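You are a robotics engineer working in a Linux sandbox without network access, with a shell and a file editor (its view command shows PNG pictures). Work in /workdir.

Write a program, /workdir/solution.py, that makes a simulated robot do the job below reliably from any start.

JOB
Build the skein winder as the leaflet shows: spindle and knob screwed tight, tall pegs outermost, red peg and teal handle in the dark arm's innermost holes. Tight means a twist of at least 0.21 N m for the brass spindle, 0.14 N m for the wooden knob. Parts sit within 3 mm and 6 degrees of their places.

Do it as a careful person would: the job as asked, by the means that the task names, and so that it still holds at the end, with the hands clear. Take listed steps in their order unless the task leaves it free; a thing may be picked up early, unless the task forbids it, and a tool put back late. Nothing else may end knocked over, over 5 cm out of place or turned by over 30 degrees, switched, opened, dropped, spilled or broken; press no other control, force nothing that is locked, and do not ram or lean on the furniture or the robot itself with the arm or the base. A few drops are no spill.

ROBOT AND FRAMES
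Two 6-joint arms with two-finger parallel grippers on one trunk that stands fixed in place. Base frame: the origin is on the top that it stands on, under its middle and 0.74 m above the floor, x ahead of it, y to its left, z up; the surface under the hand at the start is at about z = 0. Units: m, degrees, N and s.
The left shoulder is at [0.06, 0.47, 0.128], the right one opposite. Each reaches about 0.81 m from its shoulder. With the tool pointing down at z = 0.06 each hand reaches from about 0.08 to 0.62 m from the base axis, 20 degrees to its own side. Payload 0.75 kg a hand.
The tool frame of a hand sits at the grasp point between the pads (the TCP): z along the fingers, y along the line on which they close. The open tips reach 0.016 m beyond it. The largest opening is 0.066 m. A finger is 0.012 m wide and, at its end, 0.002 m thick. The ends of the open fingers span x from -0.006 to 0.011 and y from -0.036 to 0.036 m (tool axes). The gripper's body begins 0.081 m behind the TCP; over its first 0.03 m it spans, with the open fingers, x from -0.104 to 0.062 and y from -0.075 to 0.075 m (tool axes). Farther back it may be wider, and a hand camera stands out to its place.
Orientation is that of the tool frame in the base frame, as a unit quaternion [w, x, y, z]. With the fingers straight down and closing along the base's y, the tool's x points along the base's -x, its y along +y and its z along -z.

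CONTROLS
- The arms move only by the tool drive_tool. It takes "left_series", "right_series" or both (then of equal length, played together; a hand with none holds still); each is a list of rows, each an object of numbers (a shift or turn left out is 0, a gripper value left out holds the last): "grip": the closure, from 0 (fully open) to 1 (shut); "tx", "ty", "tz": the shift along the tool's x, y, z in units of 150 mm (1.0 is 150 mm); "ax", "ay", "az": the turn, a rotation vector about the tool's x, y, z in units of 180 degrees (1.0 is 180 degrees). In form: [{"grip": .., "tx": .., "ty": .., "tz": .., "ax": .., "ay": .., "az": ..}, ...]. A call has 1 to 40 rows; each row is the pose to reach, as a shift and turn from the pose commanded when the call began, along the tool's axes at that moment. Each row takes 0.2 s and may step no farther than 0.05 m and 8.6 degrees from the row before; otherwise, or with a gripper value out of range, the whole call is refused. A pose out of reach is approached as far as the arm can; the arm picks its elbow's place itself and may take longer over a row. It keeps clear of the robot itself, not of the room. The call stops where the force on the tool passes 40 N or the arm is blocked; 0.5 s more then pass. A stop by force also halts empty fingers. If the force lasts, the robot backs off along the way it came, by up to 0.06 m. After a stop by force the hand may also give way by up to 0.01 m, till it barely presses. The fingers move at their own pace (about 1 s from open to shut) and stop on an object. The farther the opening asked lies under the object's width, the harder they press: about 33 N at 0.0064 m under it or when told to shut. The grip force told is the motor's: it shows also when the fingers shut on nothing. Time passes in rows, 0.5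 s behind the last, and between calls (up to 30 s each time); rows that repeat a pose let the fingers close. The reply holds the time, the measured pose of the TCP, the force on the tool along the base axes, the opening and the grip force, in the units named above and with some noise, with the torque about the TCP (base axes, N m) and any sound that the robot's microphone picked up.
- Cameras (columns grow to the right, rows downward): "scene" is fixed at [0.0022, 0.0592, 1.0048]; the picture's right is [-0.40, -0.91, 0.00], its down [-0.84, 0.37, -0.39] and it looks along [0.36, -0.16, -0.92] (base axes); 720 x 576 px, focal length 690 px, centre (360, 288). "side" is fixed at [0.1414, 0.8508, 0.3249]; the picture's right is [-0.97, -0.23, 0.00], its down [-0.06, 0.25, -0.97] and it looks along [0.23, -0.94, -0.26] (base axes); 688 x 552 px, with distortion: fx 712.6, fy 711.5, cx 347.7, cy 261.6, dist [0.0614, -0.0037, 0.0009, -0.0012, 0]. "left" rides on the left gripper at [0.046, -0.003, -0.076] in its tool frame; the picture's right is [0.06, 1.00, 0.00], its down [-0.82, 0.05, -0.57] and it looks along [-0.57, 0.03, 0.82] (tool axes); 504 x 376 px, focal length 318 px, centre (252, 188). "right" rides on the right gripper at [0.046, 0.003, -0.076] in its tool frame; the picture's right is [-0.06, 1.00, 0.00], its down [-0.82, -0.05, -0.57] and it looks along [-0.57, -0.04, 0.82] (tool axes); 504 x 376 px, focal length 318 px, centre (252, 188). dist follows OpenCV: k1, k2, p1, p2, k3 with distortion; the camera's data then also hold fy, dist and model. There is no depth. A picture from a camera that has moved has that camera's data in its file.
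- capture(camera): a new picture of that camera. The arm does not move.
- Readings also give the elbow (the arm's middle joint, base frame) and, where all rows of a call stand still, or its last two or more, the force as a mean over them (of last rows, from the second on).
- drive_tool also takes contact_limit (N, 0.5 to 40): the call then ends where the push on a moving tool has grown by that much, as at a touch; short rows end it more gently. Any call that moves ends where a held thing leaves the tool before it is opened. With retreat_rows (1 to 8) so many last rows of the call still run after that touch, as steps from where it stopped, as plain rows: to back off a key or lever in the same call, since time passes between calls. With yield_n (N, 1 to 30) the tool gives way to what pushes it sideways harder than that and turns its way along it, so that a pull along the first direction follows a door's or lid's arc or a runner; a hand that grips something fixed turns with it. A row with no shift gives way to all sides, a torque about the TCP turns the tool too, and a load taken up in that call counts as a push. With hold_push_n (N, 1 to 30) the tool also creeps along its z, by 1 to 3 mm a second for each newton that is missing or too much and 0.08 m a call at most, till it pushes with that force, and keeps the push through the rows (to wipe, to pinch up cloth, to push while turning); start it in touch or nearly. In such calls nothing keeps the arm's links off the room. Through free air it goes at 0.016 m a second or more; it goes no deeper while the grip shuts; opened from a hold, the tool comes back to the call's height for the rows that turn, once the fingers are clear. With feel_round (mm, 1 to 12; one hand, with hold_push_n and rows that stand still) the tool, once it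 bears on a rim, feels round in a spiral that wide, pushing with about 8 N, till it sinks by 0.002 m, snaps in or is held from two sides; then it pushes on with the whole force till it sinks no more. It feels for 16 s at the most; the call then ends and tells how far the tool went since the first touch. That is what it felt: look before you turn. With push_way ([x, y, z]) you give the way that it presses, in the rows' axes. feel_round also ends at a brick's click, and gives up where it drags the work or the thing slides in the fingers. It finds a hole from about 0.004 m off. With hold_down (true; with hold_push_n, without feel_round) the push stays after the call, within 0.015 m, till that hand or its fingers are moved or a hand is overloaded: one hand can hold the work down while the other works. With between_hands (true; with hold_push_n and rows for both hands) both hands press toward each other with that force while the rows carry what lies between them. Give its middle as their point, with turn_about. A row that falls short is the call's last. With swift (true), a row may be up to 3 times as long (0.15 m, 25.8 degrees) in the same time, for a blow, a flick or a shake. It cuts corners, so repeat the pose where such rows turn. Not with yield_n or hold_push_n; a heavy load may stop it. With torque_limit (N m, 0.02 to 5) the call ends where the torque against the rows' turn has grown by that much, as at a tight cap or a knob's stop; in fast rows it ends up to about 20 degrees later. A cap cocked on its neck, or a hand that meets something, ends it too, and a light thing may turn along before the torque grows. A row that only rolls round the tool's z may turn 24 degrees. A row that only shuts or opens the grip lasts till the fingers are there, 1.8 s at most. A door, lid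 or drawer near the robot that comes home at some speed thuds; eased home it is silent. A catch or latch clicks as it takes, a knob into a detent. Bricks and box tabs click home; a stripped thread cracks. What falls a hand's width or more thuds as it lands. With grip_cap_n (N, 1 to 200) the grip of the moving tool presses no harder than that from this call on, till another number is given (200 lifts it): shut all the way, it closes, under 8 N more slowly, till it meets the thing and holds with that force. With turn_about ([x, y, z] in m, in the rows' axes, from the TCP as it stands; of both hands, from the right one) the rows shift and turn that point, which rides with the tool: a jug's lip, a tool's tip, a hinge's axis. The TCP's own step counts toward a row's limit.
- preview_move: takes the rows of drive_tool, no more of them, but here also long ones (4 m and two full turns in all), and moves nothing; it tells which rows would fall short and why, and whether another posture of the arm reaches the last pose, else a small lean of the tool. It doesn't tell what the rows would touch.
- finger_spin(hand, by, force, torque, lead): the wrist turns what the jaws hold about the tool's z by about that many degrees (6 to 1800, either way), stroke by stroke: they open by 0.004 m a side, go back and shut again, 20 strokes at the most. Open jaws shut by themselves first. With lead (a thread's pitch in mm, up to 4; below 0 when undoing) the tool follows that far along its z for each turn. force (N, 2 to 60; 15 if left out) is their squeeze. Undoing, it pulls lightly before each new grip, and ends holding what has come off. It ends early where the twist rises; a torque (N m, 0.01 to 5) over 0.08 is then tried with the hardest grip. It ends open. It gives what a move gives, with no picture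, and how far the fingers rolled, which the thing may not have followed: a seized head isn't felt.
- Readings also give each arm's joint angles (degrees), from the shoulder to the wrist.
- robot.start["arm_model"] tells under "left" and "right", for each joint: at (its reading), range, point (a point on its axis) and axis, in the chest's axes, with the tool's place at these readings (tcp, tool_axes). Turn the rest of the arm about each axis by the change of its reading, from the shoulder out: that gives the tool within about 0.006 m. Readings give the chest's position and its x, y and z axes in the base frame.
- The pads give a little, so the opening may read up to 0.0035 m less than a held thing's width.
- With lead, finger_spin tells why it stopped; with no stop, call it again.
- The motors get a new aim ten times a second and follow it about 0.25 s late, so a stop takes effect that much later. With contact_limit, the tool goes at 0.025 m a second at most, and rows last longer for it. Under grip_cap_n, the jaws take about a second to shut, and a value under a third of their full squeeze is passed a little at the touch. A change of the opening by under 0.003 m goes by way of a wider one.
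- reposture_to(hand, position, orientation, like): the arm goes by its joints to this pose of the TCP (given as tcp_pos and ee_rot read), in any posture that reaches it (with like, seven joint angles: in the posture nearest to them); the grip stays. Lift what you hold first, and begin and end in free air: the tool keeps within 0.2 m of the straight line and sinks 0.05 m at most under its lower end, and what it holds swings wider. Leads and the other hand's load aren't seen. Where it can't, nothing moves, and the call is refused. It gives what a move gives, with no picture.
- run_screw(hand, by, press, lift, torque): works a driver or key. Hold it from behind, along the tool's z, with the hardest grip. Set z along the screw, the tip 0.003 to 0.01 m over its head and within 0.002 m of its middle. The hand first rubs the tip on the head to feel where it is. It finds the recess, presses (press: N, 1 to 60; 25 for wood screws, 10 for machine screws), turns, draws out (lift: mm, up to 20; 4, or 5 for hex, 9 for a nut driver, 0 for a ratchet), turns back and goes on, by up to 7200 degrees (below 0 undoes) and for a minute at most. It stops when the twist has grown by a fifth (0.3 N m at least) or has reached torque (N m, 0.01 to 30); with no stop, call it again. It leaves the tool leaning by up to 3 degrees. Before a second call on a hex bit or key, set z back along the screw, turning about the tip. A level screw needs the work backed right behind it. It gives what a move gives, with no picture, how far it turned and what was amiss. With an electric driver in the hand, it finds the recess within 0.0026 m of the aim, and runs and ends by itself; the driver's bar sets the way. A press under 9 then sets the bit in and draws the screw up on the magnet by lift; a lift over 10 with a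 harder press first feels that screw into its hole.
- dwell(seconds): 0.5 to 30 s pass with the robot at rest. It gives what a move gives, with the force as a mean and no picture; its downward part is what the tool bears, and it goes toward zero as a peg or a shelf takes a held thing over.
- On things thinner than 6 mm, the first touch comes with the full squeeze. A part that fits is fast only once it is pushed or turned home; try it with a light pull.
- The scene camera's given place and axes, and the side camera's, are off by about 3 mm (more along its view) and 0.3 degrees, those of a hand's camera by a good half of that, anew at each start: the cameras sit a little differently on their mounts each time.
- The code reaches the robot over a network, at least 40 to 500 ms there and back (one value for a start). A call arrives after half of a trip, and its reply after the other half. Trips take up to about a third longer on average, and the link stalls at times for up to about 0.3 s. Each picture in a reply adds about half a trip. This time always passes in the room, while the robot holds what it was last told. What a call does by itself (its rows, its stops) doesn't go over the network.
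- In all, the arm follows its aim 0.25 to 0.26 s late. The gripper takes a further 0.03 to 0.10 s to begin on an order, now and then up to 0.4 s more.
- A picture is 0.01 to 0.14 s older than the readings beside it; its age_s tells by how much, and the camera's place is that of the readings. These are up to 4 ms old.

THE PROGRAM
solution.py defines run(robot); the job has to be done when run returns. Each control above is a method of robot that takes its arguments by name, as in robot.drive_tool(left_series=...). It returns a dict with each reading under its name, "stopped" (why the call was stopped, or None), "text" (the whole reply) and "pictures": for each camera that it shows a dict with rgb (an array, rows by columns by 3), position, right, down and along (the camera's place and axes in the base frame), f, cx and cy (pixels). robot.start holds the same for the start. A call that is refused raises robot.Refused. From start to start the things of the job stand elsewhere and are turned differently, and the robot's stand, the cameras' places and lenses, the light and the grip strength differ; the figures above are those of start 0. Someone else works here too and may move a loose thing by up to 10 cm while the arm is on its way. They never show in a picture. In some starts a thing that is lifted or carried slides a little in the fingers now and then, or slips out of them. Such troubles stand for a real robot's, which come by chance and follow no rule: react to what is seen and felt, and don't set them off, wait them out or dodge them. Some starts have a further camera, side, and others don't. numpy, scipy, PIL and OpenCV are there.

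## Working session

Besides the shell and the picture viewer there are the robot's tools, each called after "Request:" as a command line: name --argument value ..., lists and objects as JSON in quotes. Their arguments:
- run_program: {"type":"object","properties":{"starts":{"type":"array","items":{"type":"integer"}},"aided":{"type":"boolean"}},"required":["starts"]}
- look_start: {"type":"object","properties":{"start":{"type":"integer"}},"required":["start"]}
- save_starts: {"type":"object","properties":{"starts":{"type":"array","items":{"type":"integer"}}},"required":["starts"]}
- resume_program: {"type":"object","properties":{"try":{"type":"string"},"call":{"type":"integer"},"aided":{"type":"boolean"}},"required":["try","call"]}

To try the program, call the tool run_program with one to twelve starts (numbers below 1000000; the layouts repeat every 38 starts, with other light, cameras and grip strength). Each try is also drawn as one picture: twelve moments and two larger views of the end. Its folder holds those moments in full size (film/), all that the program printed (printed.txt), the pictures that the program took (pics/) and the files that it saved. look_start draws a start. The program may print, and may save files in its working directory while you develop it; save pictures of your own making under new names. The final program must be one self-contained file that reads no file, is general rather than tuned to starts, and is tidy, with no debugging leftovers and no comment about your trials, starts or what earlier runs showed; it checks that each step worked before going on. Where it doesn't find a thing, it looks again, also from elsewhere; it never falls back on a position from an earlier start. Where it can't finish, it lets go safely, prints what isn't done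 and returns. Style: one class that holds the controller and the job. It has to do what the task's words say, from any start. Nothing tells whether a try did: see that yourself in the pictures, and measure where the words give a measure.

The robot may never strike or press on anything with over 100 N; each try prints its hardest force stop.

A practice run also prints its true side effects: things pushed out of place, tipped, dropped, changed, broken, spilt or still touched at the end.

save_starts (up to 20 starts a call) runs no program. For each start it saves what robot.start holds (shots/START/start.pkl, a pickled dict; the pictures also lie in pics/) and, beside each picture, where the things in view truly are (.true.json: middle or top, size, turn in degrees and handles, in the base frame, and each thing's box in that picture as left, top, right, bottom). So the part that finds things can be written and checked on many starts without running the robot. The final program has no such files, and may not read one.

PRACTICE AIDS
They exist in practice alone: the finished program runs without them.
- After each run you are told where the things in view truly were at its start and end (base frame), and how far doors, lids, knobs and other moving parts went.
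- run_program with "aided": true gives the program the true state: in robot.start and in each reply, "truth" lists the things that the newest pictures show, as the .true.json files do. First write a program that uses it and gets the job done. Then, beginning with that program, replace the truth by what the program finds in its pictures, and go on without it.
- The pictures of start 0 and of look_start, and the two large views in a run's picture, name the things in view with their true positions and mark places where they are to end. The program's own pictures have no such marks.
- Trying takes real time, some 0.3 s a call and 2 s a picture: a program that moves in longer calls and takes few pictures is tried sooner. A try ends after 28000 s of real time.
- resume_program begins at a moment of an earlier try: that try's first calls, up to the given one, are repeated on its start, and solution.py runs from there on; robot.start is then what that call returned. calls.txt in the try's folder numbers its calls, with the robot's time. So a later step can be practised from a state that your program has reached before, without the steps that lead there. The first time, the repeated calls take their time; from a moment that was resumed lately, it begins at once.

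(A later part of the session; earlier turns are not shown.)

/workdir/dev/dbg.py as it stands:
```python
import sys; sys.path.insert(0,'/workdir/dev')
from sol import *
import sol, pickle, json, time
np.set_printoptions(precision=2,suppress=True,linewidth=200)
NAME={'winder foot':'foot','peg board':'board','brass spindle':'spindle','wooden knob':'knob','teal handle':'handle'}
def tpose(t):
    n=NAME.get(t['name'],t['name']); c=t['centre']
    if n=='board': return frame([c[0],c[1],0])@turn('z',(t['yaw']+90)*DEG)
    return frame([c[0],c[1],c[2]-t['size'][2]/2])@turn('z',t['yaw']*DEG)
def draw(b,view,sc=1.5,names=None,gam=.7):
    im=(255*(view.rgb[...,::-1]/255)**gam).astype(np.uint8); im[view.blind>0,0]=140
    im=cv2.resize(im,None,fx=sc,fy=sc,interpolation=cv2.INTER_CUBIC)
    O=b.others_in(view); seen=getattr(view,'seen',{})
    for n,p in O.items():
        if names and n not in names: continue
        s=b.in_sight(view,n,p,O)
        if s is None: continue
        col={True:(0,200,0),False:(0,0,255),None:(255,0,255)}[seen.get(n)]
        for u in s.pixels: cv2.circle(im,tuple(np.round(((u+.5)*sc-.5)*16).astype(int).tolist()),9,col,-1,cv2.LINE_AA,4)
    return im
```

Request:
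run_program --starts '[0,2,3,5,7,8,10,14,19,22,24,27]' --aided true

```text
start 0: the program ran to its end; ended at 2111 s after 1181 calls; force stops 1, the hardest at 46 N; side effects: none; picture: runs/040_start0/film.png
truly, at the start (base frame, m): winder foot middle [0.393, 0.073, 0.01], turned 178.0 degrees; cross foot middle [0.226, -0.002, 0.01], turned -79.0 degrees; nylon washer middle [0.28, -0.223, 0.028], turned -90.0 degrees; nylon washer middle [0.28, -0.293, 0.028], turned -90.0 degrees; pale arm middle [0.347, 0.219, 0.008], turned -173.0 degrees; dark arm middle [0.36, 0.337, 0.008], turned -177.0 degrees; tall peg middle [0.493, -0.203, 0.057], turned -90.0 degrees; tall peg middle [0.493, -0.258, 0.057], turned -90.0 degrees; tall peg middle [0.493, -0.313, 0.057], turned -90.0 degrees; tall peg middle [0.433, -0.258, 0.057], turned -90.0 degrees; red peg middle [0.475, -0.127, 0.024], turned -28.0 degrees; teal handle middle [0.213, -0.294, 0.034], turned 7.0 degrees; brass spindle middle [0.174, -0.169, 0.034], turned 167.0 degrees; wooden knob middle [0.335, 0.005, 0.01], turned 71.0 degrees; peg board middle [0.381, -0.258, 0.013], turned -90.0 degrees; skein winder leaflet middle [0.635, 0.009, 0.133], turned -89.0 degrees
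truly, at the end (base frame, m): winder foot middle [0.426, -0.084, 0.01], turned 47.0 degrees; cross foot middle [0.425, -0.084, 0.01], turned 137.0 degrees; nylon washer middle [0.426, -0.084, 0.043], turned -94.0 degrees; nylon washer middle [0.426, -0.084, 0.062], turned -95.0 degrees; pale arm middle [0.426, -0.084, 0.053], turned 57.0 degrees; dark arm middle [0.426, -0.084, 0.053], turned 147.0 degrees; tall peg middle [0.509, -0.204, 0.025], turned 41.0 degrees; tall peg middle [0.527, -0.021, 0.008], turned -175.0 degrees; tall peg middle [0.556, -0.191, 0.045], turned -127.0 degrees; tall peg middle [0.445, 0.072, 0.008], turned -77.0 degrees; red peg middle [0.472, -0.114, 0.074], turned -61.0 degrees; teal handle middle [0.213, -0.294, 0.034], turned 7.0 degrees; brass spindle middle [0.426, -0.084, 0.038], turned 80.0 degrees; wooden knob middle [0.426, -0.084, 0.075], turned 28.0 degrees; roof frame middle [0.298, 0.477, 0.025], turned -90.0 degrees; yellow bird middle [0.388, 0.503, 0.04], turned -90.0 degrees
Gave up, as the tall peg 1 cannot be picked up. Not in place: tall peg 1, tall peg 2, tall peg 3, tall peg 4, handle.

start 2: the program ran to its end; ended at 2228 s after 1369 calls; force stops 0; side effects: none; picture: runs/040_start2/film.png
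truly, at the start (base frame, m): winder foot middle [0.314, 0.039, 0.01], turned -14.0 degrees; cross foot middle [0.446, 0.172, 0.01], turned -13.0 degrees; nylon washer middle [0.187, -0.212, 0.028], turned -77.0 degrees; nylon washer middle [0.203, -0.28, 0.028], turned -77.0 degrees; pale arm middle [0.38, 0.363, 0.008], turned 0.0 degrees; dark arm middle [0.346, 0.279, 0.008], turned 9.0 degrees; tall peg middle [0.391, -0.145, 0.057], turned -77.0 degrees; tall peg middle [0.403, -0.199, 0.057], turned -77.0 degrees; tall peg middle [0.415, -0.252, 0.057], turned -77.0 degrees; tall peg middle [0.344, -0.212, 0.057], turned -77.0 degrees; red peg middle [0.472, -0.447, 0.024], turned 69.0 degrees; teal handle middle [0.33, -0.075, 0.034], turned 144.0 degrees; brass spindle middle [0.257, -0.074, 0.034], turned 50.0 degrees; wooden knob middle [0.189, -0.377, 0.01], turned 55.0 degrees; peg board middle [0.293, -0.224, 0.013], turned -77.0 degrees; skein winder leaflet middle [0.611, -0.107, 0.133], turned -89.0 degrees
truly, at the end (base frame, m): winder foot middle [0.236, 0.014, 0.01], turned -124.0 degrees; cross foot middle [0.236, 0.014, 0.01], turned -34.0 degrees; nylon washer middle [0.236, 0.014, 0.043], turned -45.0 degrees; nylon washer middle [0.236, 0.014, 0.062], turned -48.0 degrees; pale arm middle [0.236, 0.014, 0.053], turned -71.0 degrees; dark arm middle [0.236, 0.014, 0.053], turned -161.0 degrees; tall peg middle [0.364, 0.057, 0.1], turned -101.0 degrees; tall peg middle [0.103, -0.028, 0.099], turned 14.0 degrees; tall peg middle [0.278, -0.12, 0.1], turned -9.0 degrees; tall peg middle [0.191, 0.137, 0.1], turned 11.0 degrees; red peg middle [0.289, 0.033, 0.076], turned 139.0 degrees; teal handle middle [0.184, -0.006, 0.083],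 turned -41.0 degrees; brass spindle middle [0.236, 0.014, 0.038], turned 49.0 degrees; wooden knob middle [0.236, 0.014, 0.075], turned -17.0 degrees; roof frame middle [0.298, 0.477, 0.025], turned -90.0 degrees; yellow bird middle [0.388, 0.503, 0.04], turned -90.0 degrees
The skein winder is built.

start 3: the program ran to its end; ended at 2347 s after 1480 calls; force stops 0; side effects: none; picture: runs/040_start3/film.png
truly, at the start (base frame, m): winder foot middle [0.368, -0.023, 0.01], turned -90.0 degrees; cross foot middle [0.466, 0.08, 0.01], turned 106.0 degrees; nylon washer middle [0.28, -0.223, 0.028], turned -90.0 degrees; nylon washer middle [0.28, -0.293, 0.028], turned -90.0 degrees; pale arm middle [0.216, 0.075, 0.008], turned -96.0 degrees; dark arm middle [0.279, 0.329, 0.008], turned -14.0 degrees; tall peg middle [0.493, -0.203, 0.057], turned -90.0 degrees; tall peg middle [0.493, -0.258, 0.057], turned -90.0 degrees; tall peg middle [0.493, -0.313, 0.057], turned -90.0 degrees; tall peg middle [0.433, -0.258, 0.057], turned -90.0 degrees; red peg middle [0.091, -0.211, 0.024], turned 106.0 degrees; teal handle middle [0.289, -0.021, 0.011], turned -4.0 degrees; brass spindle middle [0.537, -0.375, 0.034], turned 143.0 degrees; wooden knob middle [0.26, -0.122, 0.01], turned 154.0 degrees; yellow bird middle [0.388, 0.503, 0.04], turned -90.0 degrees; slotted arch middle [0.443, 0.477, 0.035], turned -90.0 degrees
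truly, at the end (base frame, m): winder foot middle [0.4, 0.009, 0.01], turned -49.0 degrees; cross foot middle [0.4, 0.008, 0.01], turned 41.0 degrees; nylon washer middle [0.4, 0.009, 0.043], turned -66.0 degrees; nylon washer middle [0.4, 0.008, 0.062], turned -59.0 degrees; pale arm middle [0.4, 0.009, 0.053], turned -51.0 degrees; dark arm middle [0.4, 0.009, 0.053], turned 40.0 degrees; tall peg middle [0.296, -0.078, 0.099], turned -65.0 degrees; tall peg middle [0.498, 0.09, 0.102], turned -6.0 degrees; tall peg middle [0.485, -0.097, 0.099], turned 33.0 degrees; tall peg middle [0.315, 0.114, 0.099], turned -48.0 degrees; red peg middle [0.358, -0.027, 0.074], turned -120.0 degrees; teal handle middle [0.442, 0.044, 0.083], turned -78.0 degrees; brass spindle middle [0.4, 0.009, 0.038], turned -149.0 degrees; wooden knob middle [0.4, 0.009, 0.075], turned 167.0 degrees; roof frame middle [0.298, 0.477, 0.025], turned -90.0 degrees; yellow bird middle [0.388, 0.503, 0.04], turned -90.0 degrees
The skein winder is built.

start 5: the program ran to its end; ended at 2247 s after 1437 calls; force stops 0; side effects: none; picture: runs/040_start5/film.png
truly, at the start (base frame, m): winder foot middle [0.429, -0.017, 0.01], turned -133.0 degrees; cross foot middle [0.197, -0.024, 0.01], turned 28.0 degrees; nylon washer middle [0.234, -0.222, 0.028], turned -89.0 degrees; nylon washer middle [0.235, -0.292, 0.028], turned -89.0 degrees; pale arm middle [0.318, 0.203, 0.008], turned -6.0 degrees; dark arm middle [0.341, 0.329, 0.008], turned 3.0 degrees; tall peg middle [0.447, -0.199, 0.057], turned -89.0 degrees; tall peg middle [0.448, -0.254, 0.057], turned -89.0 degrees; tall peg middle [0.449, -0.309, 0.057], turned -89.0 degrees; tall peg middle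 [0.388, -0.255, 0.057], turned -89.0 degrees; red peg middle [0.652, -0.271, 0.024], turned -59.0 degrees; teal handle middle [0.42, -0.383, 0.034], turned 72.0 degrees; brass spindle middle [0.247, -0.403, 0.034], turned 53.0 degrees; wooden knob middle [0.465, -0.156, 0.01], turned -99.0 degrees; yellow bird middle [0.388, 0.503, 0.04], turned -90.0 degrees; slotted arch middle [0.443, 0.477, 0.035], turned -90.0 degrees
truly, at the end (base frame, m): winder foot middle [0.313, -0.044, 0.01], turned -140.0 degrees; cross foot middle [0.313, -0.044, 0.01], turned 131.0 degrees; nylon washer middle [0.313, -0.044, 0.043], turned -67.0 degrees; nylon washer middle [0.313, -0.044, 0.062], turned -70.0 degrees; pale arm middle [0.313, -0.044, 0.053], turned 119.0 degrees; dark arm middle [0.313, -0.044, 0.053], turned 28.0 degrees; tall peg middle [0.433, 0.02, 0.099], turned 41.0 degrees; tall peg middle [0.194, -0.106, 0.099], turned -88.0 degrees; tall peg middle [0.378, -0.162, 0.099], turned -149.0 degrees; tall peg middle [0.248, 0.075, 0.099], turned -16.0 degrees; red peg middle [0.362, -0.018, 0.074], turned 34.0 degrees; teal handle middle [0.265, -0.069, 0.083], turned 54.0 degrees; brass spindle middle [0.313, -0.044, 0.038], turned 78.0 degrees; wooden knob middle [0.313, -0.044, 0.075], turned -120.0 degrees; roof frame middle [0.298, 0.477, 0.025], turned -90.0 degrees; yellow bird middle [0.388, 0.503, 0.04], turned -90.0 degrees
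The skein winder is built.

start 7: the program ran to its end; ended at 2479 s after 1542 calls; force stops 0; side effects: none; picture: runs/040_start7/film.png
truly, at the start (base frame, m): winder foot middle [0.316, -0.033, 0.01], turned -82.0 degrees; cross foot middle [0.198, 0.062, 0.01], turned -108.0 degrees; nylon washer middle [0.234, -0.245, 0.028], turned -90.0 degrees; nylon washer middle [0.233, -0.315, 0.028], turned -90.0 degrees; pale arm middle [0.222, 0.221, 0.008], turned 4.0 degrees; dark arm middle [0.358, 0.356, 0.008], turned 1.0 degrees; tall peg middle [0.447, -0.225, 0.057], turned -90.0 degrees; tall peg middle [0.446, -0.28, 0.057], turned -90.0 degrees; tall peg middle [0.446, -0.335, 0.057], turned -90.0 degrees; tall peg middle [0.386, -0.28, 0.057], turned -90.0 degrees; red peg middle [0.398, -0.095, 0.024], turned 159.0 degrees; teal handle middle [0.131, -0.305, 0.034], turned -110.0 degrees; brass spindle middle [0.298, -0.421, 0.014], turned 179.0 degrees; wooden knob middle [0.136, -0.217, 0.01], turned 17.0 degrees; slotted arch middle [0.393, 0.477, 0.035], turned -90.0 degrees; yellow bird middle [0.338, 0.503, 0.04], turned -90.0 degrees
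truly, at the end (base frame, m): winder foot middle [0.262, -0.039, 0.01], turned -137.0 degrees; cross foot middle [0.261, -0.04, 0.01], turned 134.0 degrees; nylon washer middle [0.261, -0.039, 0.043], turned -58.0 degrees; nylon washer middle [0.262, -0.039, 0.062], turned -74.0 degrees; pale arm middle [0.261, -0.039, 0.053], turned -85.0 degrees; dark arm middle [0.261, -0.039, 0.053], turned 5.0 degrees; tall peg middle [0.127, -0.051, 0.1], turned 157.0 degrees; tall peg middle [0.396, -0.027, 0.099], turned 83.0 degrees; tall peg middle [0.274, -0.174, 0.099], turned 33.0 degrees; tall peg middle [0.25, 0.095, 0.1], turned 140.0 degrees; red peg middle [0.207, -0.044, 0.074], turned 34.0 degrees; teal handle middle [0.316, -0.034, 0.083], turned 135.0 degrees; brass spindle middle [0.262, -0.039, 0.038], turned 179.0 degrees; wooden knob middle [0.262, -0.039, 0.075], turned -11.0 degrees; yellow bird middle [0.338, 0.503, 0.04], turned -90.0 degrees; roof frame middle [0.248, 0.477, 0.025], turned -90.0 degrees
The skein winder is built.

start 8: the program ran to its end; ended at 3034 s after 2166 calls; force stops 6, the hardest at 45 N; side effects: none; picture: runs/040_start8/film.png
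truly, at the start (base frame, m): winder foot middle [0.382, -0.071, 0.01], turned -147.0 degrees; cross foot middle [0.198, 0.031, 0.01], turned 80.0 degrees; nylon washer middle [0.273, -0.213, 0.028], turned -94.0 degrees; nylon washer middle [0.268, -0.282, 0.028], turned -94.0 degrees; pale arm middle [0.343, 0.191, 0.008], turned 5.0 degrees; dark arm middle [0.352, 0.317, 0.008], turned -164.0 degrees; tall peg middle [0.487, -0.206, 0.057], turned -94.0 degrees; tall peg middle [0.483, -0.261, 0.057], turned -94.0 degrees; tall peg middle [0.48, -0.316, 0.057], turned -94.0 degrees; tall peg middle [0.423, -0.257, 0.057], turned -94.0 degrees; red peg middle [0.338, 0.1, 0.024], turned -141.0 degrees; teal handle middle [0.117, -0.363, 0.034], turned -146.0 degrees; brass spindle middle [0.364, 0.039, 0.034], turned 167.0 degrees; wooden knob middle [0.189, -0.258, 0.01], turned 100.0 degrees; peg board middle [0.371, -0.254, 0.013], turned -94.0 degrees; enamel mug middle [0.668, -0.503, 0.04], turned -130.0 degrees
truly, at the end (base frame, m): winder foot middle [0.278, -0.032, 0.01], turned -118.0 degrees; cross foot middle [0.278, -0.032, 0.01], turned 152.0 degrees; nylon washer middle [0.278, -0.032, 0.043], turned -63.0 degrees; nylon washer middle [0.278, -0.032, 0.062], turned -82.0 degrees; pale arm middle [0.278, -0.032, 0.053], turned -95.0 degrees; dark arm middle [0.278, -0.032, 0.053], turned -5.0 degrees; tall peg middle [0.413, -0.043, 0.1], turned -149.0 degrees; tall peg middle [0.143, -0.021, 0.099], turned 24.0 degrees; tall peg middle [0.267, -0.167, 0.1], turned 2.0 degrees; tall peg middle [0.289, 0.102, 0.099], turned -144.0 degrees; red peg middle [0.333, -0.036, 0.074], turned -32.0 degrees; teal handle middle [0.223, -0.028, 0.083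], turned 40.0 degrees; brass spindle middle [0.278, -0.032, 0.038], turned 124.0 degrees; wooden knob middle [0.278, -0.032, 0.075], turned 112.0 degrees; roof frame middle [0.298, 0.477, 0.025], turned -90.0 degrees; yellow finial middle [0.388, 0.435, 0.028], turned 90.0 degrees
The skein winder is built.

start 10: the program ran to its end; ended at 1987 s after 1437 calls; force stops 0; side effects: none; picture: runs/040_start10/film.png
truly, at the start (base frame, m): winder foot middle [0.316, 0.003, 0.01], turned -91.0 degrees; cross foot middle [0.215, 0.093, 0.01], turned -107.0 degrees; nylon washer middle [0.229, -0.25, 0.028], turned -99.0 degrees; nylon washer middle [0.218, -0.319, 0.028], turned -99.0 degrees; pale arm middle [0.381, 0.342, 0.008], turned -2.0 degrees; dark arm middle [0.308, 0.273, 0.008], turned -1.0 degrees; tall peg middle [0.443, -0.266, 0.057], turned -99.0 degrees; tall peg middle [0.434, -0.32, 0.057], turned -99.0 degrees; tall peg middle [0.425, -0.374, 0.057], turned -99.0 degrees; tall peg middle [0.375, -0.31, 0.057], turned -99.0 degrees; red peg middle [0.359, 0.164, 0.024], turned -127.0 degrees; teal handle middle [0.38, -0.014, 0.034], turned -124.0 degrees; brass spindle middle [0.055, -0.11, 0.034], turned -29.0 degrees; wooden knob middle [0.44, -0.133, 0.01], turned 123.0 degrees; slotted arch middle [0.393, 0.477, 0.035], turned -90.0 degrees; yellow bird middle [0.338, 0.503, 0.04], turned -90.0 degrees
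truly, at the end (base frame, m): winder foot middle [0.217, -0.067, 0.01], turned -148.0 degrees; cross foot middle [0.217, -0.067, 0.01], turned 122.0 degrees; nylon washer middle [0.217, -0.068, 0.043], turned -33.0 degrees; nylon washer middle [0.217, -0.067, 0.062], turned -33.0 degrees; pale arm middle [0.217, -0.068, 0.053], turned -51.0 degrees; dark arm middle [0.217, -0.068, 0.053], turned 39.0 degrees; tall peg middle [0.342, -0.442, 0.05], turned -9.0 degrees; tall peg middle [0.434, -0.32, 0.057], turned -99.0 degrees; tall peg middle [0.425, -0.374, 0.057], turned -99.0 degrees; tall peg middle [0.133, 0.038, 0.099], turned 39.0 degrees; red peg middle [0.359, 0.164, 0.024], turned -127.0 degrees; teal handle middle [0.44, -0.043, 0.034], turned -125.0 degrees; brass spindle middle [0.217, -0.067, 0.038], turned -42.0 degrees; wooden knob middle [0.217, -0.067, 0.075], turned 108.0 degrees; yellow bird middle [0.338, 0.503, 0.04], turned -90.0 degrees; roof frame middle [0.248, 0.477, 0.025], turned -90.0 degrees
Gave up, as the left arm was stopped on its way: it is out of reach. Not in place: tall peg 2, tall peg 3, tall peg 4, red peg, handle.

start 14: the program ran to its end; ended at 2412 s after 1511 calls; force stops 0; side effects: none; picture: runs/040_start14/film.png
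truly, at the start (base frame, m): winder foot middle [0.397, -0.033, 0.01], turned -82.0 degrees; cross foot middle [0.365, 0.17, 0.01], turned 168.0 degrees; nylon washer middle [0.281, -0.257, 0.028], turned -91.0 degrees; nylon washer middle [0.28, -0.327, 0.028], turned -91.0 degrees; pale arm middle [0.34, 0.258, 0.008], turned 0.0 degrees; dark arm middle [0.347, 0.326, 0.008], turned 172.0 degrees; tall peg middle [0.494, -0.24, 0.057], turned -91.0 degrees; tall peg middle [0.493, -0.295, 0.057], turned -91.0 degrees; tall peg middle [0.492, -0.35, 0.057], turned -91.0 degrees; tall peg middle [0.433, -0.294, 0.057], turned -91.0 degrees; red peg middle [0.5, -0.111, 0.024], turned 96.0 degrees; teal handle middle [0.107, -0.078, 0.034], turned 9.0 degrees; brass spindle middle [0.245, 0.073, 0.034], turned 4.0 degrees; wooden knob middle [0.449, -0.196, 0.01], turned -118.0 degrees; peg board middle [0.381, -0.293, 0.013], turned -91.0 degrees; skein winder leaflet middle [0.639, -0.012, 0.133], turned -91.0 degrees
truly, at the end (base frame, m): winder foot middle [0.299, -0.039, 0.01], turned -120.0 degrees; cross foot middle [0.299, -0.039, 0.01], turned -29.0 degrees; nylon washer middle [0.299, -0.039, 0.043], turned -60.0 degrees; nylon washer middle [0.299, -0.039, 0.062], turned -13.0 degrees; pale arm middle [0.299, -0.039, 0.053], turned -49.0 degrees; dark arm middle [0.299, -0.039, 0.053], turned -139.0 degrees; tall peg middle [0.402, 0.049, 0.099], turned -93.0 degrees; tall peg middle [0.197, -0.127, 0.099], turned 70.0 degrees; tall peg middle [0.387, -0.141, 0.099], turned 119.0 degrees; tall peg middle [0.194, -0.112, 0.008], turned 158.0 degrees; red peg middle [0.341, -0.003, 0.074], turned 13.0 degrees; teal handle middle [0.258, -0.075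, 0.083], turned 34.0 degrees; brass spindle middle [0.299, -0.039, 0.038], turned -1.0 degrees; wooden knob middle [0.299, -0.039, 0.075], turned 173.0 degrees; roof frame middle [0.298, 0.477, 0.025], turned -90.0 degrees; yellow bird middle [0.388, 0.503, 0.04], turned -90.0 degrees
Gave up, as the tall peg 1 is not where it was. Not in place: tall peg 1.

start 19: the program ran to its end; ended at 2066 s after 1380 calls; force stops 0; side effects: none; picture: runs/040_start19/film.png
truly, at the start (base frame, m): winder foot middle [0.424, 0.021, 0.01], turned -129.0 degrees; cross foot middle [0.288, 0.155, 0.01], turned 0.0 degrees; nylon washer middle [0.205, -0.285, 0.028], turned -73.0 degrees; nylon washer middle [0.225, -0.352, 0.028], turned -73.0 degrees; pale arm middle [0.397, 0.215, 0.008], turned -4.0 degrees; dark arm middle [0.437, 0.328, 0.008], turned -15.0 degrees; tall peg middle [0.404, -0.205, 0.057], turned -73.0 degrees; tall peg middle [0.42, -0.257, 0.057], turned -73.0 degrees; tall peg middle [0.435, -0.31, 0.057], turned -73.0 degrees; tall peg middle [0.362, -0.275, 0.057], turned -73.0 degrees; red peg middle [0.257, -0.415, 0.007], turned 34.0 degrees; teal handle middle [0.262, -0.053, 0.034], turned 149.0 degrees; brass spindle middle [0.605, -0.344, 0.034], turned -36.0 degrees; wooden knob middle [0.202, -0.124, 0.01], turned -160.0 degrees; yellow bird middle [0.388, 0.503, 0.04], turned -90.0 degrees; slotted arch middle [0.443, 0.477, 0.035], turned -90.0 degrees
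truly, at the end (base frame, m): winder foot middle [0.214, -0.044, 0.01], turned -3.0 degrees; cross foot middle [0.214, -0.044, 0.01], turned 88.0 degrees; nylon washer middle [0.214, -0.045, 0.043], turned -43.0 degrees; nylon washer middle [0.214, -0.044, 0.062], turned -36.0 degrees; pale arm middle [0.214, -0.044, 0.053], turned -54.0 degrees; dark arm middle [0.214, -0.044, 0.053], turned 36.0 degrees; tall peg middle [0.339, -0.436, 0.05], turned 150.0 degrees; tall peg middle [0.42, -0.257, 0.057], turned -73.0 degrees; tall peg middle [0.435, -0.31, 0.057], turned -73.0 degrees; tall peg middle [0.133, 0.065, 0.099], turned 36.0 degrees; red peg middle [0.257, -0.415, 0.007], turned 34.0 degrees; teal handle middle [0.482, -0.156, 0.034], turned 149.0 degrees; brass spindle middle [0.214, -0.044, 0.038], turned 176.0 degrees; wooden knob middle [0.214, -0.044, 0.075], turned -143.0 degrees; roof frame middle [0.298, 0.477, 0.025], turned -90.0 degrees; yellow bird middle [0.388, 0.503, 0.04], turned -90.0 degrees
Gave up, as the left arm was stopped on its way: it is out of reach. Not in place: tall peg 2, tall peg 3, tall peg 4, red peg, handle.

start 22: the program ran to its end; ended at 2728 s after 1609 calls; force stops 0; side effects: none; picture: runs/040_start22/film.png
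truly, at the start (base frame, m): winder foot middle [0.282, 0.046, 0.01], turned 170.0 degrees; cross foot middle [0.485, -0.04, 0.01], turned -100.0 degrees; nylon washer middle [0.28, -0.273, 0.028], turned -90.0 degrees; nylon washer middle [0.28, -0.343, 0.028], turned -90.0 degrees; pale arm middle [0.261, 0.167, 0.008], turned -19.0 degrees; dark arm middle [0.416, 0.275, 0.008], turned -1.0 degrees; tall peg middle [0.493, -0.253, 0.057], turned -90.0 degrees; tall peg middle [0.493, -0.308, 0.057], turned -90.0 degrees; tall peg middle [0.493, -0.363, 0.057], turned -90.0 degrees; tall peg middle [0.433, -0.308, 0.057], turned -90.0 degrees; red peg middle [0.542, -0.318, 0.024], turned 35.0 degrees; teal handle middle [0.436, -0.45, 0.034], turned -70.0 degrees; brass spindle middle [0.093, -0.304, 0.034], turned 138.0 degrees; wooden knob middle [0.26, -0.073, 0.01], turned -7.0 degrees; yellow bird middle [0.388, 0.453, 0.04], turned -90.0 degrees; slotted arch middle [0.443, 0.427, 0.035], turned -90.0 degrees
truly, at the end (base frame, m): winder foot middle [0.219, -0.05, 0.01], turned 179.0 degrees; cross foot middle [0.218, -0.05, 0.01], turned 89.0 degrees; nylon washer middle [0.219, -0.049, 0.043], turned -33.0 degrees; nylon washer middle [0.218, -0.051, 0.063], turned -5.0 degrees; pale arm middle [0.219, -0.05, 0.053], turned -29.0 degrees; dark arm middle [0.219, -0.05, 0.053], turned 61.0 degrees; tall peg middle [0.101, 0.016, 0.099], turned -145.0 degrees; tall peg middle [0.152, -0.169, 0.094], turned 60.0 degrees; tall peg middle [0.336, -0.116, 0.1], turned -6.0 degrees; tall peg middle [0.163, 0.043, 0.018], turned 85.0 degrees; red peg middle [0.245, -0.003, 0.077], turned 14.0 degrees; teal handle middle [0.191, -0.099, 0.081], turned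 -10.0 degrees; brass spindle middle [0.219, -0.05, 0.038], turned 122.0 degrees; wooden knob middle [0.219, -0.05, 0.075], turned -7.0 degrees; roof frame middle [0.298, 0.427, 0.025], turned -90.0 degrees; yellow bird middle [0.388, 0.453, 0.04], turned -90.0 degrees
Gave up, as the tall peg 2 is not where it was. Not in place: tall peg 2.

start 24: the program ran to its end; ended at 1705 s after 933 calls; force stops 0; side effects: none; picture: runs/040_start24/film.png
truly, at the start (base frame, m): winder foot middle [0.203, -0.093, 0.01], turned -10.0 degrees; cross foot middle [0.42, 0.066, 0.01], turned -53.0 degrees; nylon washer middle [0.262, -0.22, 0.028], turned -88.0 degrees; nylon washer middle [0.265, -0.29, 0.028], turned -88.0 degrees; pale arm middle [0.357, 0.226, 0.008], turned -4.0 degrees; dark arm middle [0.333, 0.316, 0.008], turned 3.0 degrees; tall peg middle [0.474, -0.191, 0.057], turned -88.0 degrees; tall peg middle [0.476, -0.246, 0.057], turned -88.0 degrees; tall peg middle [0.479, -0.301, 0.057], turned -88.0 degrees; tall peg middle [0.416, -0.249, 0.057], turned -88.0 degrees; red peg middle [0.229, 0.018, 0.024], turned -50.0 degrees; teal handle middle [0.172, -0.174, 0.034], turned 36.0 degrees; brass spindle middle [0.438, -0.362, 0.034], turned 138.0 degrees; wooden knob middle [0.587, -0.326, 0.01], turned -72.0 degrees; yellow bird middle [0.388, 0.503, 0.04], turned -90.0 degrees; slotted arch middle [0.443, 0.477, 0.035], turned -90.0 degrees
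truly, at the end (base frame, m): winder foot middle [0.278, -0.022, 0.01], turned -1.0 degrees; cross foot middle [0.278, -0.022, 0.01], turned -91.0 degrees; nylon washer middle [0.278, -0.022, 0.043], turned -57.0 degrees; nylon washer middle [0.278, -0.022, 0.062], turned -56.0 degrees; pale arm middle [0.278, -0.022, 0.053], turned -54.0 degrees; dark arm middle [0.278, -0.022, 0.053], turned -143.0 degrees; tall peg middle [0.474, -0.192, 0.057], turned -87.0 degrees; tall peg middle [0.476, -0.246, 0.057], turned -87.0 degrees; tall peg middle [0.479, -0.301, 0.057], turned -87.0 degrees; tall peg middle [0.416, -0.249, 0.057], turned -87.0 degrees; red peg middle [0.115, 0.163, 0.024], turned -50.0 degrees; teal handle middle [0.172, -0.174, 0.034], turned 36.0 degrees; brass spindle middle [0.278, -0.022, 0.038], turned 169.0 degrees; wooden knob middle [0.678, -0.29, 0.01], turned -64.0 degrees; roof frame middle [0.298, 0.477, 0.025], turned -90.0 degrees; yellow bird middle [0.388, 0.503, 0.04], turned -90.0 degrees
Gave up, as the knob cannot be picked up. Not in place: knob, tall peg 1, tall peg 2, tall peg 3, tall peg 4, red peg, handle.

start 27: the program ran to its end; ended at 5109 s after 2666 calls; force stops 0; side effects: none; picture: runs/040_start27/film.png
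truly, at the start (base frame, m): winder foot middle [0.335, 0.048, 0.01], turned -6.0 degrees; cross foot middle [0.388, 0.117, 0.01], turned -1.0 degrees; nylon washer middle [0.29, -0.177, 0.028], turned -92.0 degrees; nylon washer middle [0.288, -0.247, 0.028], turned -92.0 degrees; pale arm middle [0.373, 0.172, 0.008], turned -2.0 degrees; dark arm middle [0.3, 0.265, 0.008], turned 170.0 degrees; tall peg middle [0.504, -0.164, 0.057], turned -92.0 degrees; tall peg middle [0.502, -0.219, 0.057], turned -92.0 degrees; tall peg middle [0.5, -0.274, 0.057], turned -92.0 degrees; tall peg middle [0.442, -0.217, 0.057], turned -92.0 degrees; red peg middle [0.305, -0.061, 0.024], turned -59.0 degrees; teal handle middle [0.627, -0.332, 0.034], turned -1.0 degrees; brass spindle middle [0.414, -0.019, 0.034], turned 12.0 degrees; wooden knob middle [0.21, -0.265, 0.01], turned -11.0 degrees; peg board middle [0.39, -0.215, 0.013], turned -92.0 degrees; skein winder leaflet middle [0.644, -0.042, 0.133], turned -90.0 degrees
truly, at the end (base frame, m): winder foot middle [0.248, 0.006, 0.01], turned -117.0 degrees; cross foot middle [0.248, 0.006, 0.01], turned 153.0 degrees; nylon washer middle [0.29, -0.177, 0.028], turned -92.0 degrees; nylon washer middle [0.288, -0.247, 0.028], turned -92.0 degrees; pale arm middle [0.373, 0.172, 0.008], turned -2.0 degrees; dark arm middle [0.3, 0.265, 0.008], turned 170.0 degrees; tall peg middle [0.504, -0.164, 0.057], turned -92.0 degrees; tall peg middle [0.502, -0.219, 0.057], turned -92.0 degrees; tall peg middle [0.5, -0.274, 0.057], turned -92.0 degrees; tall peg middle [0.442, -0.217, 0.057], turned -92.0 degrees; red peg middle [0.321, -0.38, 0.024], turned -59.0 degrees; teal handle middle [0.627, -0.332, 0.034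], turned -1.0 degrees; brass spindle middle [0.248, 0.006, 0.036], turned 118.0 degrees; wooden knob middle [0.21, -0.265, 0.01], turned -11.0 degrees; roof frame middle [0.298, 0.477, 0.025], turned -90.0 degrees; yellow bird middle [0.388, 0.503, 0.04], turned -90.0 degrees
Gave up, as the spindle does not sit as it should. Not in place: spindle, first washer, pale arm, dark arm, second washer, knob, tall peg 1, tall peg 2, tall peg 3, tall peg 4, red peg, handle.
```

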